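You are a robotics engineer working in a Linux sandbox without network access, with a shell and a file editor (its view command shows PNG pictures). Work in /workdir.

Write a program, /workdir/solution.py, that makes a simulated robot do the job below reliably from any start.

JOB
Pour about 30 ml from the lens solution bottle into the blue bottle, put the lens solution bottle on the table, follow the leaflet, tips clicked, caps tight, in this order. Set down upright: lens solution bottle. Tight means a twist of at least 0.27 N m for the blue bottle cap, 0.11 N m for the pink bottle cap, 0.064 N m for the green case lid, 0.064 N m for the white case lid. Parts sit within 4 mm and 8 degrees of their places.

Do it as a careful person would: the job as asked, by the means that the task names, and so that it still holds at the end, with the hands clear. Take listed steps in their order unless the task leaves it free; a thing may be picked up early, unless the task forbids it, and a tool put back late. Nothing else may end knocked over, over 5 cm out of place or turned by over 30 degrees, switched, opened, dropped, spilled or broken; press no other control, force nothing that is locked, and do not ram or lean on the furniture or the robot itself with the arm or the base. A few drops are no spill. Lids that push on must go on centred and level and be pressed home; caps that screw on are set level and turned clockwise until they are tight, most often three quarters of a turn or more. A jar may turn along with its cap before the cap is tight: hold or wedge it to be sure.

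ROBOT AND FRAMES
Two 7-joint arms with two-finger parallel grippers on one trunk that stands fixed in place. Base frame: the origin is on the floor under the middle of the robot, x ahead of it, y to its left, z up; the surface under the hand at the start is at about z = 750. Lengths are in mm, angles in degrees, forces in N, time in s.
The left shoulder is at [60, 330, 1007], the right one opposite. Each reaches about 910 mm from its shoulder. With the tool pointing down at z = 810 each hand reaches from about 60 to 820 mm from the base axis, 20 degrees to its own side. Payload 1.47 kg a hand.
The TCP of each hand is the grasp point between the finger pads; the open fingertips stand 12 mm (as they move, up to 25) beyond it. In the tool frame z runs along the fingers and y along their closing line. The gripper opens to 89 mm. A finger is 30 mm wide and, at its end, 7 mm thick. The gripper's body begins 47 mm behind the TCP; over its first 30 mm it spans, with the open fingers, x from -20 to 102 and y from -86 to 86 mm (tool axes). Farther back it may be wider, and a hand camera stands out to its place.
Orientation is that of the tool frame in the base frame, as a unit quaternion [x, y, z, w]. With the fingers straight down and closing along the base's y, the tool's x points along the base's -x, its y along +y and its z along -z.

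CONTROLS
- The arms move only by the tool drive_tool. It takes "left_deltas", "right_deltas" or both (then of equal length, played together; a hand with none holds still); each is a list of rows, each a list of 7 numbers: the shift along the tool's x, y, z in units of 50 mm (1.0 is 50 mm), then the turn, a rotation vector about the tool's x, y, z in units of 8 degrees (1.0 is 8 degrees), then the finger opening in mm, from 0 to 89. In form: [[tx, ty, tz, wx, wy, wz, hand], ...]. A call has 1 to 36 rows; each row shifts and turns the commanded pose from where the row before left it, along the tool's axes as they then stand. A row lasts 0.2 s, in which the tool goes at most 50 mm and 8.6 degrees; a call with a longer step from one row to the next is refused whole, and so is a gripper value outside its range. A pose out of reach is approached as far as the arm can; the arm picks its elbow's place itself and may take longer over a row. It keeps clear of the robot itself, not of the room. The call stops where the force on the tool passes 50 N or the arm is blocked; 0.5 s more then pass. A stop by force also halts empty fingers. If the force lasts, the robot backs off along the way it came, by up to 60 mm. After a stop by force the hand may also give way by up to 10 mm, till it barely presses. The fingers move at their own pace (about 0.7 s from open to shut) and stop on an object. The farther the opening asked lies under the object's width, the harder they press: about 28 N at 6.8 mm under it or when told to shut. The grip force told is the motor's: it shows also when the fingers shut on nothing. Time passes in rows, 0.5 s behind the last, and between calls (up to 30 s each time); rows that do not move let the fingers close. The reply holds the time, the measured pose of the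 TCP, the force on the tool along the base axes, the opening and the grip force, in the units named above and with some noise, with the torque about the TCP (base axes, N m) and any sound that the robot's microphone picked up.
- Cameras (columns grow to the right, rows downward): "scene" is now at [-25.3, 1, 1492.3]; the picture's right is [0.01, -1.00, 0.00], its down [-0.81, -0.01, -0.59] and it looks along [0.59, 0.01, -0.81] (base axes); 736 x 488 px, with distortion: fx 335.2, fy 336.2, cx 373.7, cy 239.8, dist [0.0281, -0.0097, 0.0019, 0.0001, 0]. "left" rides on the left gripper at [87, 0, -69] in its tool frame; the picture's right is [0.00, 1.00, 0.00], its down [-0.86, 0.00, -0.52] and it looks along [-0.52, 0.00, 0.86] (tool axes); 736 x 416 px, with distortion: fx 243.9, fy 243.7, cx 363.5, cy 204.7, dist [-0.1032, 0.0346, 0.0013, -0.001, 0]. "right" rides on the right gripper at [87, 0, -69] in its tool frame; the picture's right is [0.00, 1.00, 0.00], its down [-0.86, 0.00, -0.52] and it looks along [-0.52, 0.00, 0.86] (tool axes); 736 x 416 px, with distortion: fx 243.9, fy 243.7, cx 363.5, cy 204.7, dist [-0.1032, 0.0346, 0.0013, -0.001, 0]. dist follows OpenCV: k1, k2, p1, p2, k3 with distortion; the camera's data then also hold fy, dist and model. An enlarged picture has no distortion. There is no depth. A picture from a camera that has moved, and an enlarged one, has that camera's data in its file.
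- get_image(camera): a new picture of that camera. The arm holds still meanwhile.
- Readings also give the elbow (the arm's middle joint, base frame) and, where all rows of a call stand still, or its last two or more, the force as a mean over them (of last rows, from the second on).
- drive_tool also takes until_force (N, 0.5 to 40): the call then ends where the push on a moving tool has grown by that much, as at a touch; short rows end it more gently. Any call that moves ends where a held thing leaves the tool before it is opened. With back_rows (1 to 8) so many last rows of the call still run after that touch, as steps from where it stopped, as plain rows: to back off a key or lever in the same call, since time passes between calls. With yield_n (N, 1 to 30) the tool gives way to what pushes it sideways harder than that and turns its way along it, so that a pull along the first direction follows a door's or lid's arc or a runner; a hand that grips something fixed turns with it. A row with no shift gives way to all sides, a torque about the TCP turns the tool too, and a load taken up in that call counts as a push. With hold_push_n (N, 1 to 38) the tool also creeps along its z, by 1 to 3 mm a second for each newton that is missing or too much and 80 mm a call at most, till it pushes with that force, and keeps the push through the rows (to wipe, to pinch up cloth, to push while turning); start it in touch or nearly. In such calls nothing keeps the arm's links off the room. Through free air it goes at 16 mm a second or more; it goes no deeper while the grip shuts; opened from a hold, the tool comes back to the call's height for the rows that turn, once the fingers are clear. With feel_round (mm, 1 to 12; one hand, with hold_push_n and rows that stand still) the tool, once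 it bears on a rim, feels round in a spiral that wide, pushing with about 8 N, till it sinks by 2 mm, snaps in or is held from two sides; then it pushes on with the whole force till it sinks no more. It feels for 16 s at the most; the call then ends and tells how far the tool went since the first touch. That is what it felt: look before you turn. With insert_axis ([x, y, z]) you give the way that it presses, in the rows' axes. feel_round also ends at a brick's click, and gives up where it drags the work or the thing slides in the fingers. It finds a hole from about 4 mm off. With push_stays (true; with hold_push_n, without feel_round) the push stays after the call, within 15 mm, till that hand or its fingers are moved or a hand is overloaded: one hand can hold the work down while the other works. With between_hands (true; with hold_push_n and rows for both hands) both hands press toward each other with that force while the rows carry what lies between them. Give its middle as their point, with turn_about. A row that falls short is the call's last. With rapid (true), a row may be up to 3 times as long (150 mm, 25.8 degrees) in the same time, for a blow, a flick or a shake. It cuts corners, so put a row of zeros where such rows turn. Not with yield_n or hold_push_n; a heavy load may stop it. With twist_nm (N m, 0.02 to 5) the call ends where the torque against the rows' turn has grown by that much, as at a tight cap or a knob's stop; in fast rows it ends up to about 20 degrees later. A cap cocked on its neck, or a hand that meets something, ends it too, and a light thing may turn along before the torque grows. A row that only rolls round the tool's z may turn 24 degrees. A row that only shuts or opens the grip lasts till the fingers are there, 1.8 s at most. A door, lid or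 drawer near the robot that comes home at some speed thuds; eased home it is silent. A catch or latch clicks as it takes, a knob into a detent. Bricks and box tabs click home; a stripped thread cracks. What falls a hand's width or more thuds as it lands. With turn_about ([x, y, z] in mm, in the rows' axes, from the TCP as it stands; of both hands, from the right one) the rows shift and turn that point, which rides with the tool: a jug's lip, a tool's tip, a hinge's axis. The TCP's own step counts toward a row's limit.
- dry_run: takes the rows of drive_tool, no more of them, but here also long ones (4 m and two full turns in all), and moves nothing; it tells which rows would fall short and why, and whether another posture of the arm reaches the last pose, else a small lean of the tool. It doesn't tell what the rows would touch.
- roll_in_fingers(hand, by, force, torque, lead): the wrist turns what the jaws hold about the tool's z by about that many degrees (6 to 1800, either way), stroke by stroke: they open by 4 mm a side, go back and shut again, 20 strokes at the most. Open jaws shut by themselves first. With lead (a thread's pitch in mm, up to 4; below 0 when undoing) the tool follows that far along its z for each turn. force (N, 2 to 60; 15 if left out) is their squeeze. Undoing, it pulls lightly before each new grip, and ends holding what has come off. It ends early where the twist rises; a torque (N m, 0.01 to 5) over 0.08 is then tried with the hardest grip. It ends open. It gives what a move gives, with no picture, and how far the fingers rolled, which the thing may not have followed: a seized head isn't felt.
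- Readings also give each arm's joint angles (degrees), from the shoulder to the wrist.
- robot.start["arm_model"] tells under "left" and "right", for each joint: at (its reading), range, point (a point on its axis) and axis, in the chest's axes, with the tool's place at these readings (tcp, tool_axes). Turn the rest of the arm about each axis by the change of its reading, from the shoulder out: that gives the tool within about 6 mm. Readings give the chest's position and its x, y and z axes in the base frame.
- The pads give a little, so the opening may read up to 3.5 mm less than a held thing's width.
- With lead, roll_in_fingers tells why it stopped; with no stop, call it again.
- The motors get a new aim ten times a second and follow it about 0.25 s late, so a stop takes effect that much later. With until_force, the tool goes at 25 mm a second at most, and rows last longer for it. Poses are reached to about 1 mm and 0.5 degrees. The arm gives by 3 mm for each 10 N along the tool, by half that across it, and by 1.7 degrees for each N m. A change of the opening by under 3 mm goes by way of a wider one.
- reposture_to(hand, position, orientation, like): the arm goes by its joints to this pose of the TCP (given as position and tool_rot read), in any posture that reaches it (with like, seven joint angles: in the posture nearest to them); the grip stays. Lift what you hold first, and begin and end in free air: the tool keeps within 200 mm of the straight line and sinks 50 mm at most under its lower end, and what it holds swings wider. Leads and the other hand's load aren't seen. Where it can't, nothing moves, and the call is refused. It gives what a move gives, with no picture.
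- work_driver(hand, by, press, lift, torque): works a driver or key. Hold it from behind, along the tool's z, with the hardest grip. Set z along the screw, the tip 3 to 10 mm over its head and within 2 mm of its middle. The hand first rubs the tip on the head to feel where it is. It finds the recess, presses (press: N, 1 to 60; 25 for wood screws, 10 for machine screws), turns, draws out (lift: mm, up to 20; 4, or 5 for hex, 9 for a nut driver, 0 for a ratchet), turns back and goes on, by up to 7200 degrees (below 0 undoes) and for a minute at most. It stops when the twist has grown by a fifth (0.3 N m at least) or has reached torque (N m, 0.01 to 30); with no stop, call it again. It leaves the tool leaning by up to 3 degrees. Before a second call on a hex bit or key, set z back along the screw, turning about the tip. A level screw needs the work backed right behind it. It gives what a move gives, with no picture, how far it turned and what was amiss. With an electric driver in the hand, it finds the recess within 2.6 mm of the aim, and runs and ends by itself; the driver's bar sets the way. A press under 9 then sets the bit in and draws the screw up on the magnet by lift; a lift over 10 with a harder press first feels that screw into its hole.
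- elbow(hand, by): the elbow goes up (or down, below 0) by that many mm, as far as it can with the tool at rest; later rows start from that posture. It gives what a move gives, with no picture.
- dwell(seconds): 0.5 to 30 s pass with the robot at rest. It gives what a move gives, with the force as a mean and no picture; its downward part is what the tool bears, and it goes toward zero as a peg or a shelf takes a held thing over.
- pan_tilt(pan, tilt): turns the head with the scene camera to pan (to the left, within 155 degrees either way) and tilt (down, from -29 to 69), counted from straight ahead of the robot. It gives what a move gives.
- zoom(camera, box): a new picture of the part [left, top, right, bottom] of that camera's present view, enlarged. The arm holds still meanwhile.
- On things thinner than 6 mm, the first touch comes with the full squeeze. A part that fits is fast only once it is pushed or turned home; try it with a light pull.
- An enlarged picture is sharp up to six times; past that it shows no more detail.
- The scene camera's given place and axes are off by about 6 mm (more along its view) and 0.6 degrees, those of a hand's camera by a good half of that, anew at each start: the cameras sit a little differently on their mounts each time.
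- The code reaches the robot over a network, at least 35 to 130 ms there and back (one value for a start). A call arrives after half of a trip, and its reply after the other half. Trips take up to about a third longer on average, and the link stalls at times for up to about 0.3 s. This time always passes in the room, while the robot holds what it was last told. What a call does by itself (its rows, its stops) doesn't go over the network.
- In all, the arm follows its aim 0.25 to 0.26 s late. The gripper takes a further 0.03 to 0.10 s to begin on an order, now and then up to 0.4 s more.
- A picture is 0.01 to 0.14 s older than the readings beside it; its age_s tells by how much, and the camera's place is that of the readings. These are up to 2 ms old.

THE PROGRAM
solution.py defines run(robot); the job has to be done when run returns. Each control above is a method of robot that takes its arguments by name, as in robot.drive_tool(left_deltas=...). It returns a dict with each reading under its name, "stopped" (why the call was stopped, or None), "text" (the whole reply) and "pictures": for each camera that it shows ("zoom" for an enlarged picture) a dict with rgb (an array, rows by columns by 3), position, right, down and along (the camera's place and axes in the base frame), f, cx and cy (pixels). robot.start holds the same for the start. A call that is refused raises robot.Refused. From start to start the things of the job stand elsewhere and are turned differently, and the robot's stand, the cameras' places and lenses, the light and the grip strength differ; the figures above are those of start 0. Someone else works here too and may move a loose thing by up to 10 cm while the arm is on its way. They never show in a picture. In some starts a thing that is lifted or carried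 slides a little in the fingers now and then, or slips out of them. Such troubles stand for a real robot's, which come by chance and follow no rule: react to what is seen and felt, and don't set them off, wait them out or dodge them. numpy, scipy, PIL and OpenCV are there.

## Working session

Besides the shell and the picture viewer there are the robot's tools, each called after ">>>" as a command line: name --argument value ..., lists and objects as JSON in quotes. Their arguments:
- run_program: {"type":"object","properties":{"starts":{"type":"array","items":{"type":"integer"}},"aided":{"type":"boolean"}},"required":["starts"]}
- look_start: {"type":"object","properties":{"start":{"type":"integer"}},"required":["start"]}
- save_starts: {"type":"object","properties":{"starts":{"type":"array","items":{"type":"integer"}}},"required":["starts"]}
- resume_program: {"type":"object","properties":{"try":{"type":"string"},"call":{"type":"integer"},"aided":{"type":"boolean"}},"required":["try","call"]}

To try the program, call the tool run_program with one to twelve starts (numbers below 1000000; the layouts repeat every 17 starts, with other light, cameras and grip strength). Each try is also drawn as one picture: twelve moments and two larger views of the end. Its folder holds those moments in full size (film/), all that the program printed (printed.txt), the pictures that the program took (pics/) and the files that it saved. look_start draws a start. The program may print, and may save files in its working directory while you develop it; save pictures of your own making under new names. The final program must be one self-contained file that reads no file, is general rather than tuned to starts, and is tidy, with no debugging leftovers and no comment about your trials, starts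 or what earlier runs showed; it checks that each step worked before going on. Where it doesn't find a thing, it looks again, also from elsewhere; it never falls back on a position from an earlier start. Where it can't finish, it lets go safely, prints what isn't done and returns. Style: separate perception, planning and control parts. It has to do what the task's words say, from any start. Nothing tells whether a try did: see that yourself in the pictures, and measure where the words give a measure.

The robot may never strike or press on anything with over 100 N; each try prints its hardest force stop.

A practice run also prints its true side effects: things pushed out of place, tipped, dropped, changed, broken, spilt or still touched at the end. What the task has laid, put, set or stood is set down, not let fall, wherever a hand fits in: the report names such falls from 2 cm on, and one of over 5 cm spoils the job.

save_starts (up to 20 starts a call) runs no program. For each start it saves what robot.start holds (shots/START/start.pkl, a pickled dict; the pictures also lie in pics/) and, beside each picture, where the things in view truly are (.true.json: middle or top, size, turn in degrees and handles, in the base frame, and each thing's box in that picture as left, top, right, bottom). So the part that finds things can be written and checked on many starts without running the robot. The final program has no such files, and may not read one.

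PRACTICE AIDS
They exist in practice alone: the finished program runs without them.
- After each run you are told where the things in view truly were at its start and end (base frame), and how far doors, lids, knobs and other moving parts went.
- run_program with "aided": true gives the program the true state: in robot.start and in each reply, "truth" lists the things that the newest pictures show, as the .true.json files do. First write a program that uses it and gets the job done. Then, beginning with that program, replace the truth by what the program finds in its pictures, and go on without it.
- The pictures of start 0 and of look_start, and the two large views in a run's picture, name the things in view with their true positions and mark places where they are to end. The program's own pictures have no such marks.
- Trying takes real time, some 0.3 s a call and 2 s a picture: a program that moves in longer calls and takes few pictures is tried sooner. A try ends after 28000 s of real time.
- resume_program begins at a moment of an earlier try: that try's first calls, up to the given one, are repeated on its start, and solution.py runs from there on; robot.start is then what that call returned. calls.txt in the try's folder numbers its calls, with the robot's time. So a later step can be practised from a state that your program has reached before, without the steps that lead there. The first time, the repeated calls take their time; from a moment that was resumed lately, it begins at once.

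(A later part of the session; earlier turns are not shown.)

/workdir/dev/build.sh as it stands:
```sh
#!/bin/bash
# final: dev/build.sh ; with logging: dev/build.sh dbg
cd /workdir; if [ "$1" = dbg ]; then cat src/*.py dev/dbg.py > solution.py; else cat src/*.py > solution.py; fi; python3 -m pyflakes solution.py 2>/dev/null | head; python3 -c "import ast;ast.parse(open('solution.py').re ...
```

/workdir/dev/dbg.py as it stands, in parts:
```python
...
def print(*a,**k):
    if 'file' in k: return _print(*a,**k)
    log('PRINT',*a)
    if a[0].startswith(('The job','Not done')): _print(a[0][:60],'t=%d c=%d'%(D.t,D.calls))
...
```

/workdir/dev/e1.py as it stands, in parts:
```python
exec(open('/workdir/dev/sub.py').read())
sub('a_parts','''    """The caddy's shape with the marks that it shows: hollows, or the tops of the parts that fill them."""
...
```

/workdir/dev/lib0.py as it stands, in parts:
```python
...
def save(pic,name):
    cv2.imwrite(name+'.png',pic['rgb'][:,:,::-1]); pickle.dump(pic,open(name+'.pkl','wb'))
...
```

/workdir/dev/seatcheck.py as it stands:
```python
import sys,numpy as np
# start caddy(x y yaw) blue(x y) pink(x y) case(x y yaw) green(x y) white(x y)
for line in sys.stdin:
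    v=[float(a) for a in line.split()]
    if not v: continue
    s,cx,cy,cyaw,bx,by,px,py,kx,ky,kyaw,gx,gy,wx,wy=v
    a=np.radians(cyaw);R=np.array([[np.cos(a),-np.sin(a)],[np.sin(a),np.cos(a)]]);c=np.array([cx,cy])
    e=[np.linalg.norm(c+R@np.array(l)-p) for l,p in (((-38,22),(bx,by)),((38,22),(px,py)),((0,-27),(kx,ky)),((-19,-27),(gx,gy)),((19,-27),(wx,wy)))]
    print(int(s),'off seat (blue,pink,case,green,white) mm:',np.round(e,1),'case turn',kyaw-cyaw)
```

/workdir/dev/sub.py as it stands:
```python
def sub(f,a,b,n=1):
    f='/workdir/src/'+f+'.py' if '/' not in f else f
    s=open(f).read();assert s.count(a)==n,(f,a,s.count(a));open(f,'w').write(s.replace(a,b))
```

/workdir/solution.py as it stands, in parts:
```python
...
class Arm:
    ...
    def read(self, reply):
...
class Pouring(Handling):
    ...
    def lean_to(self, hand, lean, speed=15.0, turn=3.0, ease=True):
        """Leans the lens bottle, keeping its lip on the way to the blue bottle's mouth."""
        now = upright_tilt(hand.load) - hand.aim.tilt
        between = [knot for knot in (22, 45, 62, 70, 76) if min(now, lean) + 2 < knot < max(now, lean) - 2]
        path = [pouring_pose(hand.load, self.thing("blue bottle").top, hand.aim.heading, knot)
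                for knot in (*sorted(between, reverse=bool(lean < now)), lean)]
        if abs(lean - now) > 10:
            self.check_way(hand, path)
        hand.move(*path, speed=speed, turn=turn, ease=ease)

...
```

View /workdir/pics/t.png

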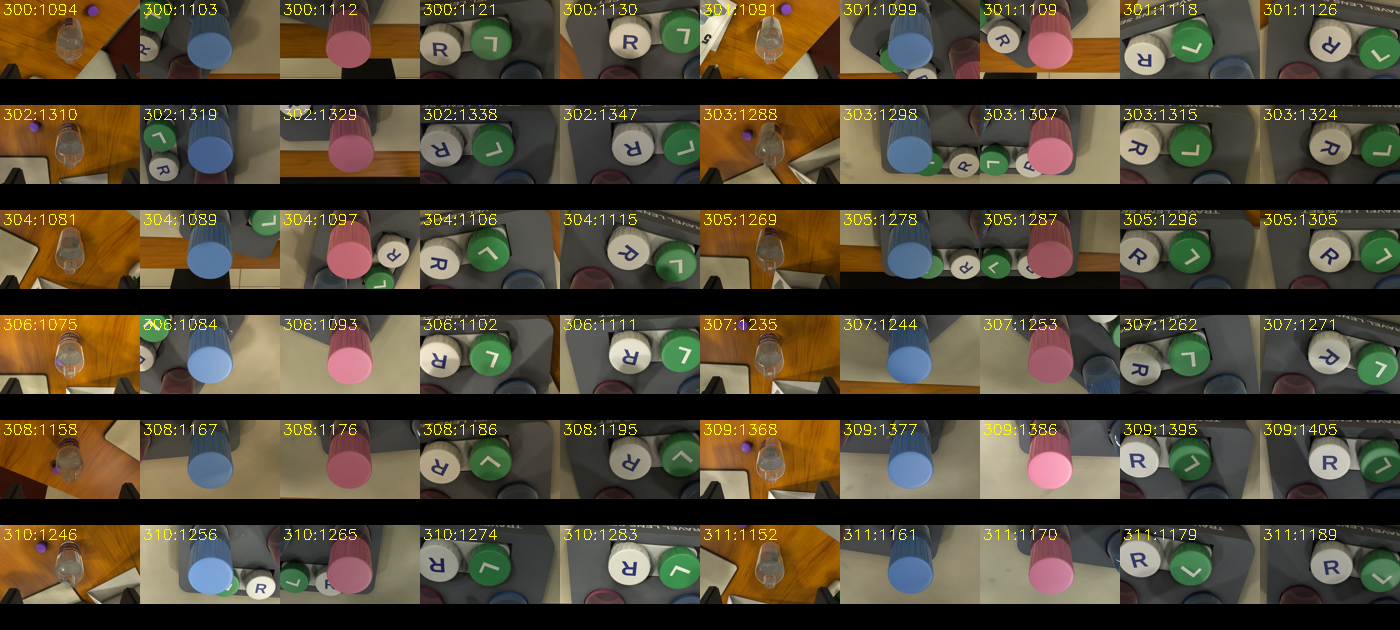

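```bash
cd /workdir && python3 - <<'E'
exec(open('/workdir/dev/sub.py').read())
sub('f_pouring','''keeping its lip on the way to the blue bottle's mouth."""''','''keeping its lip on the way to the blue bottle's mouth; it comes back the same way."""''')
sub('f_pouring','if abs(lean - now) > 10:','if lean > now + 10:')
print([(s,s%17) for s in (312,313,314,315,316,317,8110,46003,150001,271828,606061,987654)])
E
bash dev/build.sh; cp solution.py dev/clean_057.py; md5sum solution.py; diff dev/clean_056.py solution.py
```

```text
[(312, 6), (313, 7), (314, 8), (315, 9), (316, 10), (317, 11), (8110, 1), (46003, 1), (150001, 10), (271828, 15), (606061, 11), (987654, 5)]
89f99e081df63505c0edb03ec97f786c  solution.py
2035c2035
<         """Leans the lens bottle, keeping its lip on the way to the blue bottle's mouth."""
---
>         """Leans the lens bottle, keeping its lip on the way to the blue bottle's mouth; it comes back the same way."""
2040c2040
<         if abs(lean - now) > 10:
---
>         if lean > now + 10:
```

>>> run_program --starts '[312,313,314,315,316,317,8110,46003,150001,271828,606061,987654]'

```text
start 312: the program ran to its end; ended at 1732 s after 1195 calls; force stops 0; side effects: none; picture: runs/057_start312/film.png
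truly, at the start (base frame, mm): lens solution bottle middle [385.0, 373.0, 828.0], turned -132.0 degrees; blue bottle middle [511.0, 87.0, 796.0], turned 46.0 degrees; table top [665.0, 80.0, 750.0], turned -90.0 degrees; travel caddy middle [317.0, -65.0, 772.0], turned -118.0 degrees; pink bottle middle [496.0, -308.0, 796.0], turned -132.0 degrees; twin case middle [479.0, 17.0, 767.0], turned 34.0 degrees; blue dropper tip middle [284.0, 215.0, 770.0], turned 165.0 degrees; blue bottle cap middle [515.0, 146.0, 775.0], turned 18.0 degrees; pink dropper tip middle [505.0, -194.0, 770.0], turned 8.0 degrees; pink bottle cap middle [332.0, -276.0, 775.0], turned 1.0 degrees; green case lid middle [332.0, 249.0, 764.0], turned -67.0 degrees; white case lid middle [424.0, -104.0, 764.0], turned -80.0 degrees; cream work board middle [415.0, -55.0, 754.0], turned -89.0 degrees
truly, at the end (base frame, mm): lens solution bottle middle [638.0, 351.0, 828.0], turned 168.0 degrees; blue bottle middle [352.0, -44.0, 800.0], turned 56.0 degrees; table top [665.0, 80.0, 750.0], turned -90.0 degrees; travel caddy middle [314.0, -68.0, 772.0], turned -119.0 degrees; pink bottle middle [315.0, -112.0, 800.0], turned -53.0 degrees; twin case middle [290.0, -55.0, 788.0], turned -120.0 degrees; blue dropper tip middle [352.0, -44.0, 843.0], turned 165.0 degrees; blue bottle cap middle [352.0, -44.0, 842.0], turned -33.0 degrees; pink dropper tip middle [315.0, -112.0, 843.0], turned 6.0 degrees; pink bottle cap middle [315.0, -112.0, 842.0], turned -62.0 degrees; green case lid middle [299.0, -39.0, 794.0], turned -85.0 degrees; white case lid middle [280.0, -72.0, 794.0], turned 88.0 degrees
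truly, parts that move: lens solution bottle flip lid turns from 0 (shut) to 150 (open) degrees: -0 at the start, -0 to -0 on the way, -0 at the end
The blue bottle holds 31 ml by its level and 31 ml by weight.
Could not seat the pink bottle at attempt 1: the pink bottle slipped out of the fingers
The blue tip has clicked.
The pink tip has clicked.
The blue cap is tight at 0.42 N m, after 443 degrees.
The pink cap is tight at 0.19 N m, after 450 degrees.
The green lid is tight at 0.23 N m, after 287 degrees.
The white lid is tight at 0.31 N m, after 272 degrees.
The job is done.

start 313: the program ran to its end; ended at 2162 s after 1433 calls; force stops 0; side effects: none; picture: runs/057_start313/film.png
truly, at the start (base frame, mm): lens solution bottle middle [445.0, 311.0, 828.0], turned 167.0 degrees; blue bottle middle [441.0, 19.0, 796.0], turned -61.0 degrees; table top [665.0, -20.0, 750.0], turned -90.0 degrees; travel caddy middle [368.0, -164.0, 772.0], turned 23.0 degrees; pink bottle middle [260.0, -314.0, 796.0], turned 169.0 degrees; twin case middle [554.0, -127.0, 767.0], turned -86.0 degrees; blue dropper tip middle [268.0, 18.0, 770.0], turned -103.0 degrees; blue bottle cap middle [337.0, 81.0, 775.0], turned 173.0 degrees; pink dropper tip middle [363.0, -399.0, 770.0], turned -178.0 degrees; pink bottle cap middle [395.0, -322.0, 775.0], turned 34.0 degrees; green case lid middle [339.0, -294.0, 764.0], turned 74.0 degrees; white case lid middle [531.0, -269.0, 764.0], turned 177.0 degrees
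truly, at the end (base frame, mm): lens solution bottle middle [621.0, 272.0, 828.0], turned 107.0 degrees; blue bottle middle [325.0, -162.0, 800.0], turned -40.0 degrees; table top [665.0, -20.0, 750.0], turned -90.0 degrees; travel caddy middle [369.0, -166.0, 772.0], turned 23.0 degrees; pink bottle middle [395.0, -131.0, 800.0], turned -122.0 degrees; twin case middle [380.0, -190.0, 788.0], turned 23.0 degrees; blue dropper tip middle [325.0, -162.0, 843.0], turned -102.0 degrees; blue bottle cap middle [325.0, -162.0, 842.0], turned 93.0 degrees; pink dropper tip middle [395.0, -131.0, 843.0], turned -53.0 degrees; pink bottle cap middle [395.0, -131.0, 842.0], turned -58.0 degrees; green case lid middle [363.0, -198.0, 794.0], turned -26.0 degrees; white case lid middle [398.0, -183.0, 794.0], turned -43.0 degrees
truly, parts that move: lens solution bottle flip lid turns from 0 (shut) to 150 (open) degrees: -0 at the start, -0 to -0 on the way, -0 at the end
The blue bottle holds 32 ml by its level and 33 ml by weight.
The blue tip has clicked.
Could not seat the pink tip at attempt 1: the pink tip slipped out of the fingers
Could not seat the pink tip at attempt 2: the pink tip does not rest as it seemed to
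Could not seat the pink tip at attempt 3: the pink tip slipped out of the fingers
Could not seat the pink tip at attempt 4: the pink tip does not rest as it seemed to
The pink tip has clicked.
The blue cap is tight at 0.44 N m, after 443 degrees.
The pink cap is tight at 0.29 N m, after 452 degrees.
The green lid is tight at 0.16 N m, after 276 degrees.
The white lid is tight at 0.19 N m, after 278 degrees.
The job is done.

start 314: the program ran to its end; ended at 1738 s after 1279 calls; force stops 0; side effects: none; picture: runs/057_start314/film.png
truly, at the start (base frame, mm): lens solution bottle middle [384.0, 340.0, 828.0], turned -104.0 degrees; blue bottle middle [279.0, 136.0, 796.0], turned -88.0 degrees; table top [665.0, 30.0, 750.0], turned -90.0 degrees; travel caddy middle [337.0, -72.0, 772.0], turned 15.0 degrees; pink bottle middle [286.0, 61.0, 796.0], turned 71.0 degrees; twin case middle [529.0, 210.0, 767.0], turned 132.0 degrees; blue dropper tip middle [556.0, 91.0, 770.0], turned 151.0 degrees; blue bottle cap middle [283.0, 233.0, 775.0], turned -34.0 degrees; pink dropper tip middle [477.0, -236.0, 770.0], turned 120.0 degrees; pink bottle cap middle [267.0, -216.0, 775.0], turned -114.0 degrees; green case lid middle [499.0, 78.0, 764.0], turned 173.0 degrees; white case lid middle [339.0, -362.0, 764.0], turned 11.0 degrees; cream work board middle [429.0, -62.0, 754.0], turned -92.0 degrees; lens solution bottle flip lid middle [584.0, 355.0, 771.0], turned to -0.0 degrees (shut 0.0, open 150.0); lens solution bottle cap middle [584.0, 355.0, 759.0], turned -95.0 degrees
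truly, at the end (base frame, mm): lens solution bottle middle [687.0, 337.0, 828.0], turned -161.0 degrees; blue bottle middle [295.0, -63.0, 800.0], turned -133.0 degrees; table top [665.0, 30.0, 750.0], turned -90.0 degrees; travel caddy middle [337.0, -74.0, 772.0], turned 15.0 degrees; pink bottle middle [368.0, -43.0, 800.0], turned 74.0 degrees; twin case middle [345.0, -100.0, 788.0], turned 14.0 degrees; blue dropper tip middle [295.0, -63.0, 843.0], turned 135.0 degrees; blue bottle cap middle [295.0, -63.0, 842.0], turned -136.0 degrees; pink dropper tip middle [368.0, -43.0, 843.0], turned 99.0 degrees; pink bottle cap middle [368.0, -43.0, 842.0], turned 134.0 degrees; green case lid middle [326.0, -105.0, 794.0], turned -109.0 degrees; white case lid middle [363.0, -96.0, 794.0], turned 140.0 degrees
truly, parts that move: lens solution bottle flip lid turns from 0 (shut) to 150 (open) degrees: -0 at the start, -0 to -0 on the way, -0 at the end
Could not pour 30 ml into the blue bottle at attempt 1: the lens bottle slipped out of the fingers
The blue bottle holds 28 ml by its level and 29 ml by weight.
The blue tip has clicked.
The pink tip has clicked.
The blue cap is tight at 0.47 N m, after 464 degrees.
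The pink cap is tight at 0.55 N m, after 480 degrees.
The green lid is tight at 0.22 N m, after 282 degrees.
The white lid is tight at 0.24 N m, after 276 degrees.
The job is done.

start 315: the program ran to its end; ended at 1490 s after 980 calls; force stops 0; side effects: none; picture: runs/057_start315/film.png
truly, at the start (base frame, mm): lens solution bottle middle [443.0, 310.0, 828.0], turned -44.0 degrees; blue bottle middle [421.0, 6.0, 796.0], turned 11.0 degrees; table top [665.0, -20.0, 750.0], turned -90.0 degrees; travel caddy middle [366.0, -95.0, 772.0], turned -92.0 degrees; pink bottle middle [342.0, 108.0, 796.0], turned -32.0 degrees; twin case middle [532.0, -89.0, 767.0], turned 127.0 degrees; blue dropper tip middle [512.0, -16.0, 770.0], turned 36.0 degrees; blue bottle cap middle [269.0, -13.0, 775.0], turned 126.0 degrees; pink dropper tip middle [294.0, -271.0, 770.0], turned -38.0 degrees; pink bottle cap middle [528.0, -247.0, 775.0], turned 132.0 degrees; green case lid middle [345.0, 204.0, 764.0], turned -91.0 degrees; white case lid middle [466.0, -160.0, 764.0], turned 17.0 degrees; cream work board middle [421.0, -97.0, 754.0], turned -92.0 degrees
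truly, at the end (base frame, mm): lens solution bottle middle [669.0, 305.0, 828.0], turned -114.0 degrees; blue bottle middle [389.0, -60.0, 800.0], turned 11.0 degrees; travel caddy middle [364.0, -97.0, 772.0], turned -93.0 degrees; pink bottle middle [385.0, -137.0, 800.0], turned -96.0 degrees; twin case middle [337.0, -96.0, 788.0], turned -95.0 degrees; blue dropper tip middle [389.0, -60.0, 843.0], turned 36.0 degrees; blue bottle cap middle [389.0, -60.0, 842.0], turned 38.0 degrees; pink dropper tip middle [385.0, -137.0, 843.0], turned -52.0 degrees; pink bottle cap middle [385.0, -137.0, 842.0], turned 27.0 degrees; green case lid middle [339.0, -77.0, 794.0], turned -13.0 degrees; white case lid middle [335.0, -115.0, 794.0], turned 34.0 degrees
truly, parts that move: lens solution bottle flip lid turns from 0 (shut) to 150 (open) degrees: -0 at the start, -0 to -0 on the way, -0 at the end
The blue bottle holds 28 ml by its level and 27 ml by weight.
The blue tip has clicked.
The pink tip has clicked.
The blue cap is tight at 0.50 N m, after 449 degrees.
The pink cap is tight at 0.47 N m, after 480 degrees.
The green lid is tight at 0.28 N m, after 282 degrees.
The white lid is tight at 0.27 N m, after 275 degrees.
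The job is done.

start 316: the program ran to its end; ended at 1760 s after 1194 calls; force stops 0; side effects: none; picture: runs/057_start316/film.png
truly, at the start (base frame, mm): lens solution bottle middle [498.0, 467.0, 828.0], turned 84.0 degrees; blue bottle middle [330.0, -29.0, 796.0], turned 151.0 degrees; table top [715.0, 130.0, 750.0], turned -90.0 degrees; travel caddy middle [419.0, -11.0, 772.0], turned -90.0 degrees; pink bottle middle [318.0, 73.0, 796.0], turned -7.0 degrees; twin case middle [538.0, 181.0, 767.0], turned -45.0 degrees; blue dropper tip middle [274.0, 206.0, 758.0], turned 130.0 degrees; blue bottle cap middle [530.0, 75.0, 775.0], turned 47.0 degrees; pink dropper tip middle [346.0, -279.0, 770.0], turned 144.0 degrees; pink bottle cap middle [622.0, 42.0, 775.0], turned 137.0 degrees; green case lid middle [577.0, -117.0, 764.0], turned 176.0 degrees; white case lid middle [480.0, -249.0, 764.0], turned 74.0 degrees; cream work board middle [474.0, -11.0, 754.0], turned -90.0 degrees
truly, at the end (base frame, mm): lens solution bottle middle [717.0, 401.0, 828.0], turned 85.0 degrees; blue bottle middle [446.0, 24.0, 800.0], turned 59.0 degrees; table top [715.0, 130.0, 750.0], turned -90.0 degrees; travel caddy middle [421.0, -13.0, 772.0], turned -93.0 degrees; pink bottle middle [442.0, -52.0, 800.0], turned -51.0 degrees; twin case middle [395.0, -12.0, 788.0], turned -93.0 degrees; blue dropper tip middle [446.0, 24.0, 843.0], turned -38.0 degrees; blue bottle cap middle [446.0, 24.0, 842.0], turned -36.0 degrees; pink dropper tip middle [442.0, -52.0, 843.0], turned 161.0 degrees; pink bottle cap middle [442.0, -52.0, 842.0], turned 44.0 degrees; green case lid middle [396.0, 7.0, 794.0], turned -27.0 degrees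; white case lid middle [394.0, -31.0, 794.0], turned 91.0 degrees
truly, parts that move: lens solution bottle flip lid turns from 0 (shut) to 150 (open) degrees: -0 at the start, -0 to -0 on the way, -0 at the end
The blue bottle holds 32 ml by its level and 23 ml by weight.
Could not seat the blue tip at attempt 1: the blue tip does not rest as it seemed to
The blue tip has clicked.
The pink tip has clicked.
The blue cap is tight at 0.43 N m, after 443 degrees.
The pink cap is tight at 0.40 N m, after 452 degrees.
The green lid is tight at 0.28 N m, after 282 degrees.
The white lid is tight at 0.26 N m, after 271 degrees.
The job is done.

start 317: the program ran to its end; ended at 1949 s after 1343 calls; force stops 0; side effects: none; picture: runs/057_start317/film.png
truly, at the start (base frame, mm): lens solution bottle middle [523.0, 463.0, 828.0], turned 23.0 degrees; blue bottle middle [607.0, 362.0, 796.0], turned 87.0 degrees; table top [765.0, 130.0, 750.0], turned -90.0 degrees; travel caddy middle [444.0, 57.0, 772.0], turned 161.0 degrees; pink bottle middle [657.0, 90.0, 796.0], turned -77.0 degrees; twin case middle [625.0, 189.0, 767.0], turned 127.0 degrees; blue dropper tip middle [398.0, 156.0, 770.0], turned 11.0 degrees; blue bottle cap middle [533.0, 330.0, 775.0], turned 179.0 degrees; pink dropper tip middle [606.0, -204.0, 770.0], turned -176.0 degrees; pink bottle cap middle [373.0, -184.0, 775.0], turned -155.0 degrees; green case lid middle [604.0, -124.0, 764.0], turned 100.0 degrees; white case lid middle [563.0, 75.0, 764.0], turned -121.0 degrees
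truly, at the end (base frame, mm): lens solution bottle middle [766.0, 465.0, 828.0], turned -30.0 degrees; blue bottle middle [473.0, 24.0, 800.0], turned 66.0 degrees; table top [765.0, 130.0, 750.0], turned -90.0 degrees; travel caddy middle [446.0, 58.0, 772.0], turned 159.0 degrees; pink bottle middle [403.0, 50.0, 800.0], turned -92.0 degrees; twin case middle [456.0, 83.0, 788.0], turned 158.0 degrees; blue bottle cap middle [473.0, 24.0, 842.0], turned 84.0 degrees; pink bottle cap middle [403.0, 50.0, 842.0], turned 112.0 degrees; green case lid middle [473.0, 76.0, 794.0], turned 147.0 degrees; white case lid middle [438.0, 90.0, 794.0], turned -35.0 degrees
truly, parts that move: lens solution bottle flip lid turns from 0 (shut) to 150 (open) degrees: -0 at the start, -0 to -0 on the way, -0 at the end; outlet switch turns from -6 (shut) to 6 (open) degrees: -6 at the start, -6 to -6 on the way, -6 at the end
The blue bottle holds 32 ml by its level and 27 ml by weight.
The blue tip has clicked.
Could not seat the pink tip at attempt 1: the pink tip slipped out of the fingers
Could not seat the pink tip at attempt 2: the pink tip is not where it was
The pink tip has clicked.
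Could not seat the blue cap at attempt 1: the blue cap slipped out of the fingers
The blue cap is tight at 0.46 N m, after 446 degrees.
The pink cap is tight at 0.50 N m, after 453 degrees.
The green lid is tight at 0.23 N m, after 279 degrees.
Could not seat the white lid at attempt 1: the white lid does not go in
The white lid is tight at 0.23 N m, after 280 degrees.
The job is done.

start 8110: the program ran to its end; ended at 1718 s after 1329 calls; force stops 0; side effects: none; picture: runs/057_start8110/film.png
truly, at the start (base frame, mm): lens solution bottle middle [431.0, 258.0, 828.0], turned -125.0 degrees; blue bottle middle [397.0, -56.0, 796.0], turned 9.0 degrees; table top [665.0, -70.0, 750.0], turned -90.0 degrees; travel caddy middle [382.0, -191.0, 772.0], turned 47.0 degrees; pink bottle middle [318.0, 31.0, 796.0], turned -110.0 degrees; twin case middle [557.0, -108.0, 767.0], turned -14.0 degrees; blue dropper tip middle [285.0, 139.0, 770.0], turned -135.0 degrees; blue bottle cap middle [480.0, 2.0, 775.0], turned 116.0 degrees; pink dropper tip middle [443.0, -312.0, 770.0], turned 122.0 degrees; pink bottle cap middle [264.0, -352.0, 775.0], turned 121.0 degrees; green case lid middle [556.0, -19.0, 764.0], turned -82.0 degrees; white case lid middle [527.0, -242.0, 764.0], turned -49.0 degrees; cream work board middle [416.0, -172.0, 754.0], turned -93.0 degrees
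truly, at the end (base frame, mm): lens solution bottle middle [670.0, 225.0, 828.0], turned 175.0 degrees; blue bottle middle [344.0, -201.0, 800.0], turned -142.0 degrees; table top [665.0, -70.0, 750.0], turned -90.0 degrees; travel caddy middle [386.0, -190.0, 772.0], turned 44.0 degrees; pink bottle middle [398.0, -147.0, 800.0], turned -71.0 degrees; twin case middle [405.0, -209.0, 788.0], turned 42.0 degrees; blue dropper tip middle [344.0, -201.0, 843.0], turned -147.0 degrees; blue bottle cap middle [344.0, -201.0, 842.0], turned 21.0 degrees; pink dropper tip middle [398.0, -147.0, 843.0], turned 111.0 degrees; pink bottle cap middle [398.0, -147.0, 842.0], turned 79.0 degrees; green case lid middle [391.0, -222.0, 794.0], turned 33.0 degrees; white case lid middle [419.0, -196.0, 794.0], turned 109.0 degrees
truly, parts that move: lens solution bottle flip lid turns from 0 (shut) to 150 (open) degrees: -0 at the start, -0 to -0 on the way, -0 at the end
The blue bottle holds 31 ml by its level and 32 ml by weight.
The blue tip has clicked.
The pink tip has clicked.
The blue cap is tight at 0.44 N m, after 454 degrees.
The pink cap is tight at 0.30 N m, after 454 degrees.
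The green lid is tight at 0.18 N m, after 274 degrees.
The white lid is tight at 0.29 N m, after 280 degrees.
The job is done.

start 46003: the program ran to its end; ended at 1723 s after 1198 calls; force stops 0; side effects: none; picture: runs/057_start46003/film.png
truly, at the start (base frame, mm): lens solution bottle middle [431.0, 258.0, 828.0], turned -125.0 degrees; blue bottle middle [397.0, -56.0, 796.0], turned 9.0 degrees; table top [665.0, -70.0, 750.0], turned -90.0 degrees; travel caddy middle [382.0, -191.0, 772.0], turned 47.0 degrees; pink bottle middle [318.0, 31.0, 796.0], turned -110.0 degrees; twin case middle [557.0, -108.0, 767.0], turned -14.0 degrees; blue dropper tip middle [285.0, 139.0, 770.0], turned -135.0 degrees; blue bottle cap middle [480.0, 2.0, 775.0], turned 116.0 degrees; pink dropper tip middle [443.0, -312.0, 770.0], turned 122.0 degrees; pink bottle cap middle [264.0, -352.0, 775.0], turned 121.0 degrees; green case lid middle [556.0, -19.0, 764.0], turned -82.0 degrees; white case lid middle [527.0, -242.0, 764.0], turned -49.0 degrees; cream work board middle [416.0, -172.0, 754.0], turned -93.0 degrees
truly, at the end (base frame, mm): lens solution bottle middle [672.0, 223.0, 828.0], turned 175.0 degrees; blue bottle middle [342.0, -201.0, 800.0], turned -132.0 degrees; table top [665.0, -70.0, 750.0], turned -90.0 degrees; travel caddy middle [384.0, -190.0, 772.0], turned 44.0 degrees; pink bottle middle [396.0, -147.0, 800.0], turned -62.0 degrees; twin case middle [403.0, -209.0, 788.0], turned 43.0 degrees; blue dropper tip middle [342.0, -201.0, 843.0], turned -135.0 degrees; blue bottle cap middle [342.0, -201.0, 842.0], turned 32.0 degrees; pink dropper tip middle [396.0, -147.0, 843.0], turned 119.0 degrees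; pink bottle cap middle [396.0, -147.0, 842.0], turned 79.0 degrees; green case lid middle [389.0, -222.0, 794.0], turned 26.0 degrees; white case lid middle [417.0, -196.0, 794.0], turned 109.0 degrees
truly, parts that move: lens solution bottle flip lid turns from 0 (shut) to 150 (open) degrees: -0 at the start, -0 to -0 on the way, -0 at the end
The blue bottle holds 30 ml by its level and 26 ml by weight.
Could not seat the blue tip at attempt 1: the blue tip is not where it was
The blue tip has clicked.
The pink tip has clicked.
The blue cap is tight at 0.43 N m, after 443 degrees.
The pink cap is tight at 0.36 N m, after 452 degrees.
The green lid is tight at 0.19 N m, after 276 degrees.
The white lid is tight at 0.33 N m, after 285 degrees.
The job is done.

start 150001: the program ran to its end; ended at 1764 s after 1178 calls; force stops 0; side effects: none; picture: runs/057_start150001/film.png
truly, at the start (base frame, mm): lens solution bottle middle [498.0, 467.0, 828.0], turned 84.0 degrees; blue bottle middle [330.0, -29.0, 796.0], turned 151.0 degrees; table top [715.0, 130.0, 750.0], turned -90.0 degrees; travel caddy middle [419.0, -11.0, 772.0], turned -90.0 degrees; pink bottle middle [318.0, 73.0, 796.0], turned -7.0 degrees; twin case middle [538.0, 181.0, 767.0], turned -45.0 degrees; blue dropper tip middle [274.0, 206.0, 758.0], turned 130.0 degrees; blue bottle cap middle [530.0, 75.0, 775.0], turned 47.0 degrees; pink dropper tip middle [345.0, -280.0, 770.0], turned 144.0 degrees; pink bottle cap middle [622.0, 42.0, 775.0], turned 137.0 degrees; green case lid middle [577.0, -117.0, 764.0], turned 176.0 degrees; white case lid middle [480.0, -249.0, 764.0], turned 74.0 degrees; cream work board middle [474.0, -11.0, 754.0], turned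 -90.0 degrees
truly, at the end (base frame, mm): lens solution bottle middle [704.0, 384.0, 828.0], turned 64.0 degrees; blue bottle middle [442.0, 25.0, 800.0], turned -170.0 degrees; table top [715.0, 130.0, 750.0], turned -90.0 degrees; travel caddy middle [419.0, -12.0, 772.0], turned -92.0 degrees; pink bottle middle [439.0, -50.0, 800.0], turned -50.0 degrees; twin case middle [392.0, -12.0, 788.0], turned -94.0 degrees; blue dropper tip middle [442.0, 25.0, 843.0], turned -49.0 degrees; blue bottle cap middle [442.0, 25.0, 842.0], turned -39.0 degrees; pink dropper tip middle [439.0, -50.0, 843.0], turned 162.0 degrees; pink bottle cap middle [439.0, -50.0, 842.0], turned 44.0 degrees; green case lid middle [393.0, 7.0, 794.0], turned -29.0 degrees; white case lid middle [391.0, -31.0, 794.0], turned 92.0 degrees
truly, parts that move: lens solution bottle flip lid turns from 0 (shut) to 150 (open) degrees: -0 at the start, -0 to -0 on the way, -0 at the end
The blue bottle holds 30 ml by its level and 28 ml by weight.
Could not seat the blue tip at attempt 1: the blue tip does not rest as it seemed to
The blue tip has clicked.
The pink tip has clicked.
The blue cap is tight at 0.49 N m, after 446 degrees.
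The pink cap is tight at 0.29 N m, after 452 degrees.
The green lid is tight at 0.32 N m, after 284 degrees.
The white lid is tight at 0.33 N m, after 276 degrees.
The job is done.

start 271828: the program ran to its end; ended at 1694 s after 1259 calls; force stops 0; side effects: none; picture: runs/057_start271828/film.png
truly, at the start (base frame, mm): lens solution bottle middle [442.0, 316.0, 828.0], turned 160.0 degrees; blue bottle middle [332.0, -196.0, 796.0], turned -91.0 degrees; table top [715.0, -20.0, 750.0], turned -90.0 degrees; travel caddy middle [380.0, -67.0, 772.0], turned -16.0 degrees; pink bottle middle [571.0, -245.0, 796.0], turned -146.0 degrees; twin case middle [595.0, 25.0, 767.0], turned -105.0 degrees; blue dropper tip middle [335.0, 44.0, 770.0], turned -15.0 degrees; blue bottle cap middle [585.0, -143.0, 775.0], turned -162.0 degrees; pink dropper tip middle [524.0, -85.0, 770.0], turned -176.0 degrees; pink bottle cap middle [318.0, -288.0, 775.0], turned 54.0 degrees; green case lid middle [319.0, 136.0, 764.0], turned -21.0 degrees; white case lid middle [425.0, -230.0, 764.0], turned -39.0 degrees; cream work board middle [477.0, -93.0, 754.0], turned -92.0 degrees
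truly, at the end (base frame, mm): lens solution bottle middle [719.0, 304.0, 828.0], turned 111.0 degrees; blue bottle middle [352.0, -38.0, 800.0], turned -84.0 degrees; table top [715.0, -20.0, 750.0], turned -90.0 degrees; travel caddy middle [380.0, -72.0, 772.0], turned -21.0 degrees; pink bottle middle [423.0, -64.0, 800.0], turned -164.0 degrees; twin case middle [371.0, -97.0, 788.0], turned -22.0 degrees; blue dropper tip middle [352.0, -38.0, 843.0], turned -18.0 degrees; blue bottle cap middle [352.0, -38.0, 842.0], turned 112.0 degrees; pink dropper tip middle [423.0, -64.0, 843.0], turned -163.0 degrees; pink bottle cap middle [423.0, -64.0, 842.0], turned -13.0 degrees; green case lid middle [354.0, -90.0, 794.0], turned 3.0 degrees; white case lid middle [389.0, -104.0, 794.0], turned 49.0 degrees
truly, parts that move: lens solution bottle flip lid turns from 0 (shut) to 150 (open) degrees: -0 at the start, -0 to -0 on the way, -0 at the end
The blue bottle holds 30 ml by its level and 29 ml by weight.
The blue tip has clicked.
Could not seat the pink tip at attempt 1: the pink tip is not where it was
The pink tip has clicked.
The blue cap is tight at 0.47 N m, after 444 degrees.
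The pink cap is tight at 0.18 N m, after 450 degrees.
The green lid is tight at 0.27 N m, after 287 degrees.
The white lid is tight at 0.28 N m, after 278 degrees.
The job is done.

start 606061: the program ran to its end; ended at 1688 s after 1269 calls; force stops 0; side effects: none; picture: runs/057_start606061/film.png
truly, at the start (base frame, mm): lens solution bottle middle [523.0, 463.0, 828.0], turned 23.0 degrees; blue bottle middle [607.0, 362.0, 796.0], turned 87.0 degrees; table top [765.0, 130.0, 750.0], turned -90.0 degrees; travel caddy middle [444.0, 57.0, 772.0], turned 161.0 degrees; pink bottle middle [657.0, 90.0, 796.0], turned -77.0 degrees; twin case middle [625.0, 189.0, 767.0], turned 127.0 degrees; blue dropper tip middle [398.0, 156.0, 770.0], turned 11.0 degrees; blue bottle cap middle [533.0, 330.0, 775.0], turned 179.0 degrees; pink dropper tip middle [606.0, -204.0, 770.0], turned -176.0 degrees; pink bottle cap middle [373.0, -184.0, 775.0], turned -155.0 degrees; green case lid middle [604.0, -124.0, 764.0], turned 100.0 degrees; white case lid middle [563.0, 75.0, 764.0], turned -121.0 degrees; cream work board middle [533.0, 46.0, 754.0], turned -90.0 degrees
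truly, at the end (base frame, mm): lens solution bottle middle [767.0, 464.0, 828.0], turned 49.0 degrees; blue bottle middle [472.0, 27.0, 800.0], turned 64.0 degrees; table top [765.0, 130.0, 750.0], turned -90.0 degrees; travel caddy middle [444.0, 61.0, 772.0], turned 159.0 degrees; pink bottle middle [401.0, 54.0, 800.0], turned -88.0 degrees; twin case middle [454.0, 86.0, 788.0], turned 157.0 degrees; blue dropper tip middle [472.0, 27.0, 843.0], turned 9.0 degrees; blue bottle cap middle [472.0, 27.0, 842.0], turned 85.0 degrees; pink dropper tip middle [401.0, 54.0, 843.0], turned -178.0 degrees; pink bottle cap middle [401.0, 54.0, 842.0], turned 113.0 degrees; green case lid middle [471.0, 79.0, 794.0], turned 148.0 degrees; white case lid middle [436.0, 93.0, 794.0], turned -34.0 degrees
truly, parts that move: lens solution bottle flip lid turns from 0 (shut) to 150 (open) degrees: -0 at the start, -0 to -0 on the way, -0 at the end
The blue bottle holds 30 ml by its level and 31 ml by weight.
The blue tip has clicked.
The pink tip has clicked.
Could not seat the blue cap at attempt 1: the blue cap slipped out of the fingers
The blue cap is tight at 0.44 N m, after 445 degrees.
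The pink cap is tight at 0.52 N m, after 453 degrees.
The green lid is tight at 0.21 N m, after 277 degrees.
The white lid is tight at 0.26 N m, after 278 degrees.
The job is done.

start 987654: the program ran to its end; ended at 1662 s after 1142 calls; force stops 0; side effects: none; picture: runs/057_start987654/film.png
truly, at the start (base frame, mm): lens solution bottle middle [488.0, 308.0, 828.0], turned 126.0 degrees; blue bottle middle [366.0, -18.0, 796.0], turned -46.0 degrees; table top [715.0, -20.0, 750.0], turned -90.0 degrees; travel caddy middle [459.0, -80.0, 772.0], turned 85.0 degrees; pink bottle middle [618.0, -169.0, 796.0], turned -74.0 degrees; twin case middle [571.0, 181.0, 767.0], turned 160.0 degrees; blue dropper tip middle [463.0, 62.0, 770.0], turned 66.0 degrees; blue bottle cap middle [535.0, 89.0, 775.0], turned -92.0 degrees; pink dropper tip middle [352.0, -371.0, 770.0], turned -31.0 degrees; pink bottle cap middle [562.0, -224.0, 775.0], turned 99.0 degrees; green case lid middle [474.0, 165.0, 764.0], turned 175.0 degrees; white case lid middle [431.0, -270.0, 764.0], turned 90.0 degrees; cream work board middle [476.0, -89.0, 754.0], turned -93.0 degrees
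truly, at the end (base frame, mm): lens solution bottle middle [719.0, 320.0, 828.0], turned 76.0 degrees; blue bottle middle [433.0, -115.0, 800.0], turned -7.0 degrees; table top [715.0, -20.0, 750.0], turned -90.0 degrees; travel caddy middle [459.0, -80.0, 772.0], turned 83.0 degrees; pink bottle middle [442.0, -39.0, 800.0], turned -125.0 degrees; twin case middle [486.0, -84.0, 788.0], turned 81.0 degrees; blue dropper tip middle [433.0, -115.0, 843.0], turned 64.0 degrees; blue bottle cap middle [433.0, -115.0, 842.0], turned -175.0 degrees; pink dropper tip middle [442.0, -39.0, 843.0], turned 7.0 degrees; pink bottle cap middle [442.0, -39.0, 842.0], turned 8.0 degrees; green case lid middle [483.0, -102.0, 794.0], turned -38.0 degrees; white case lid middle [489.0, -65.0, 794.0], turned 98.0 degrees
truly, parts that move: lens solution bottle flip lid turns from 0 (shut) to 150 (open) degrees: -0 at the start, -0 to -0 on the way, -0 at the end
The blue bottle holds 29 ml by its level and 28 ml by weight.
The blue tip has clicked.
The pink tip has clicked.
Could not seat the blue cap at attempt 1: the blue cap is not where it was
The blue cap is tight at 0.44 N m, after 444 degrees.
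The pink cap is tight at 0.46 N m, after 452 degrees.
The green lid is tight at 0.24 N m, after 271 degrees.
The white lid is tight at 0.28 N m, after 276 degrees.
The job is done.
```

```bash
cd /workdir; md5sum solution.py runs/057_start312/solution.py; python3 dev/seatcheck.py <<'E'
312 314 -68 -119 352 -44 315 -112 290 -55 -120 299 -39 280 -72
313 369 -166 23 325 -162 395 -131 380 -190 23 363 -198 398 -183
314 337 -74 15 295 -63 368 -43 345 -100 14 326 -105 363 -96
315 364 -97 -93 389 -60 385 -137 337 -96 -95 339 -77 335 -115
316 421 -13 -93 446 24 442 -52 395 -12 -93 396 7 394 -31
317 446 58 159 473 24 403 50 456 83 158 473 76 438 90
8110 386 -190 44 344 -201 398 -147 405 -209 42 391 -222 419 -196
46003 384 -190 44 342 -201 396 -147 403 -209 43 389 -222 417 -196
150001 419 -12 -92 442 25 439 -50 392 -12 -94 393 7 391 -31
271828 380 -72 -21 352 -38 423 -64 371 -97 -22 354 -90 389 -104
606061 444 61 159 472 27 401 54 454 86 157 471 79 436 93
987654 459 -80 83 433 -115 442 -39 486 -84 81 483 -102 489 -65
E
grep -c slipped runs/057_*/printed.txt | grep -v ":0"; grep -nE "open\(|truth|pickle|start [0-9]|TODO|imwrite|\.save\(" solution.py; python3 -m pyflakes solution.py 2>&1 | head -3
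python3 dev/rings.py $(for s in 312 313 314 315 316 317 8110 46003 150001 271828 606061 987654; do echo 057_$s; done) >/dev/null; python3 - <<'E'
from PIL import Image;import numpy as np
a=np.array(Image.open('/workdir/pics/t.png'));T=[a[r*560:(r+1)*560,c*346:(c+1)*346] for r in range(6) for c in (1,3)]
Image.fromarray(np.vstack([np.hstack(T[:6]),np.hstack(T[6:])])).resize((1557,840),Image.LANCZOS).save('/workdir/pics/levels.png')
E
```

```text
89f99e081df63505c0edb03ec97f786c  solution.py
89f99e081df63505c0edb03ec97f786c  runs/057_start312/solution.py
312 off seat (blue,pink,case,green,white) mm: [1.5 0.2 0.4 0.9 1.3] case turn -1.0
313 off seat (blue,pink,case,green,white) mm: [1.5 0.4 1.  1.  1.1] case turn 0.0
314 off seat (blue,pink,case,green,white) mm: [0.6 0.1 1.  0.4 1.1] case turn -1.0
315 off seat (blue,pink,case,green,white) mm: [1.1 1.4 0.4 1.  1.1] case turn -2.0
316 off seat (blue,pink,case,green,white) mm: [1.1 1.  1.  1.  1.1] case turn 0.0
317 off seat (blue,pink,case,green,white) mm: [0.6 1.1 0.4 0.6 0.1] case turn -1.0
8110 off seat (blue,pink,case,green,white) mm: [0.8 0.8 0.5 0.6 0.6] case turn -2.0
46003 off seat (blue,pink,case,green,white) mm: [0.8 0.8 0.5 0.6 0.6] case turn -1.0
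150001 off seat (blue,pink,case,green,white) mm: [0.4 1.  0.9 1.  1. ] case turn -2.0
271828 off seat (blue,pink,case,green,white) mm: [0.4 1.1 0.7 1.5 0.9] case turn -1.0
606061 off seat (blue,pink,case,green,white) mm: [0.4 0.4 0.4 0.6 0.1] case turn -2.0
987654 off seat (blue,pink,case,green,white) mm: [0.5 0.6 0.7 0.5 1.1] case turn -2.0
runs/057_start312/printed.txt:1
runs/057_start313/printed.txt:2
runs/057_start314/printed.txt:1
runs/057_start317/printed.txt:2
runs/057_start606061/printed.txt:1
python3.13: No module named pyflakes
```

View /workdir/pics/levels.png

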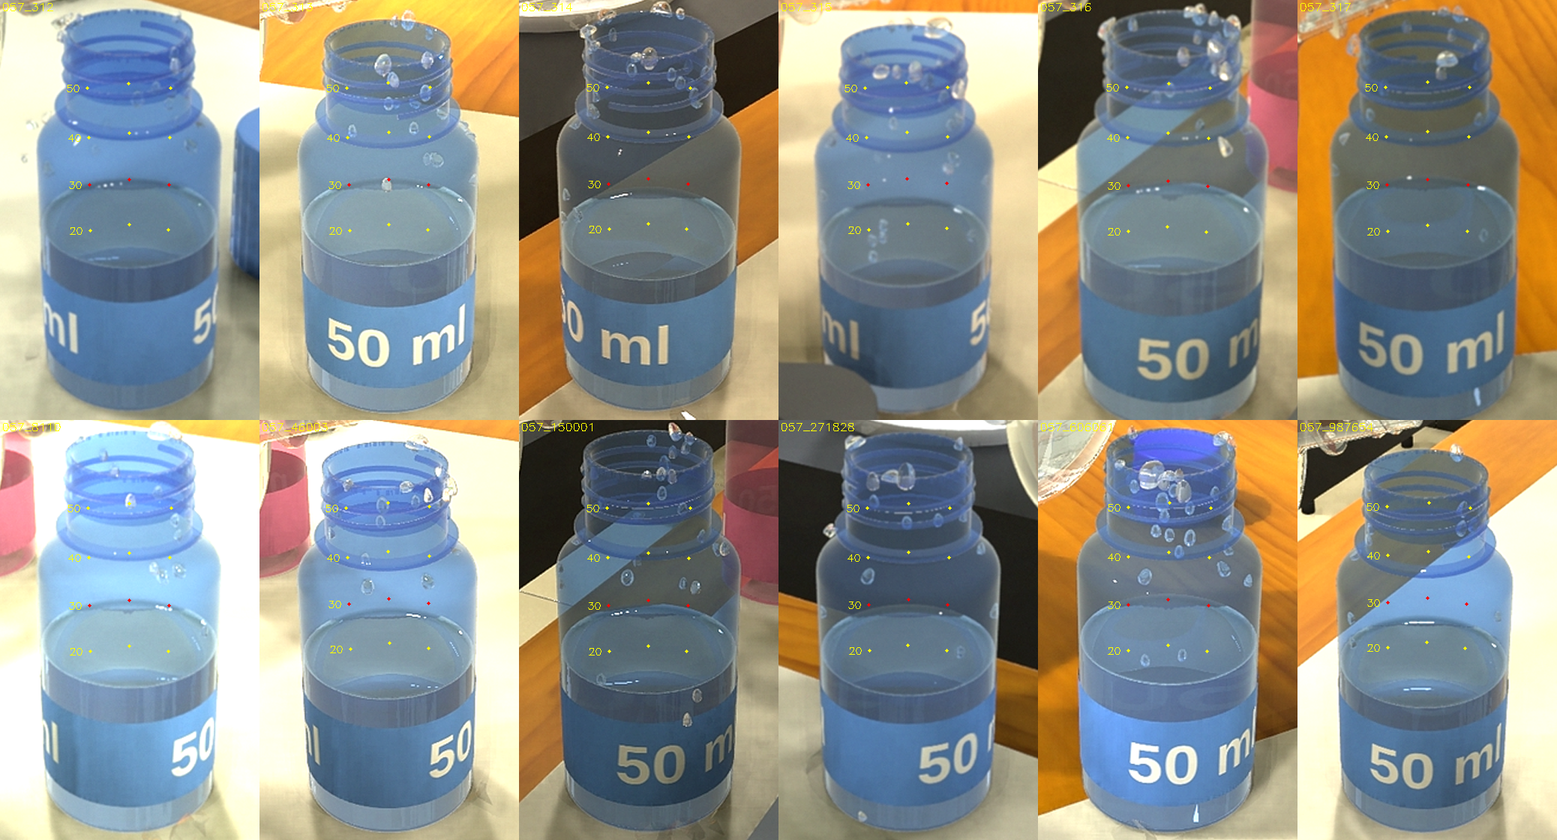

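View /workdir/runs/057_start314/film.png

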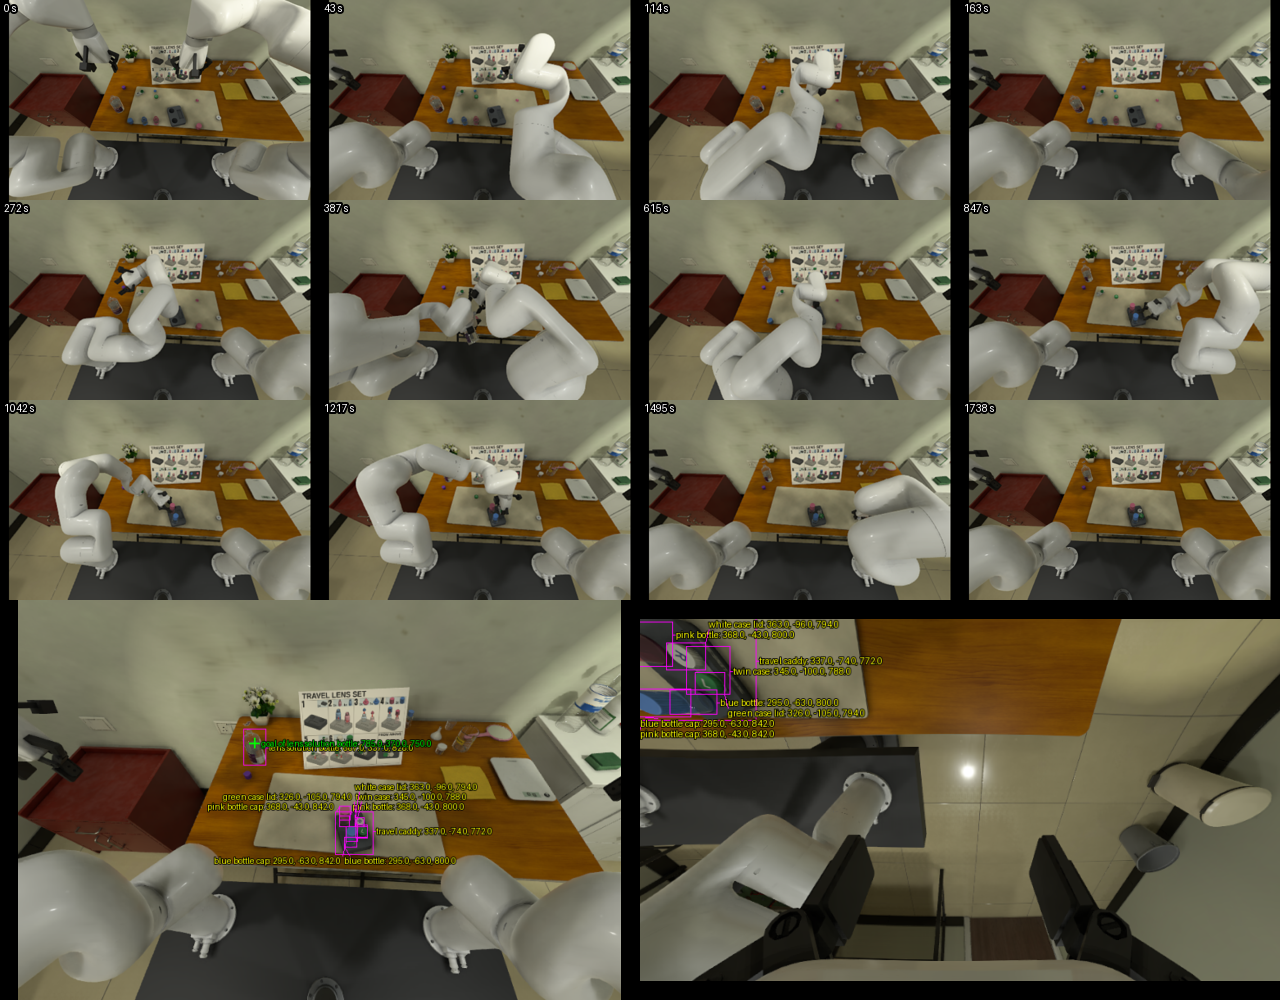

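```bash
cd /workdir && md5sum solution.py dev/clean_057.py && wc -l solution.py && python3 -m py_compile solution.py && echo compiles && grep -nE "open\(|pickle|truth|imwrite|np\.load|\.save\(" solution.py | head; ls -d runs/* 2>/dev/null | tail -3; ls | head -40
```

```text
89f99e081df63505c0edb03ec97f786c  solution.py
89f99e081df63505c0edb03ec97f786c  dev/clean_057.py
2339 solution.py
compiles
runs/057_start606061
runs/057_start8110
runs/057_start987654
__pycache__
dev
pics
runs
shots
show_truth.py
solution.py
src
start0
```

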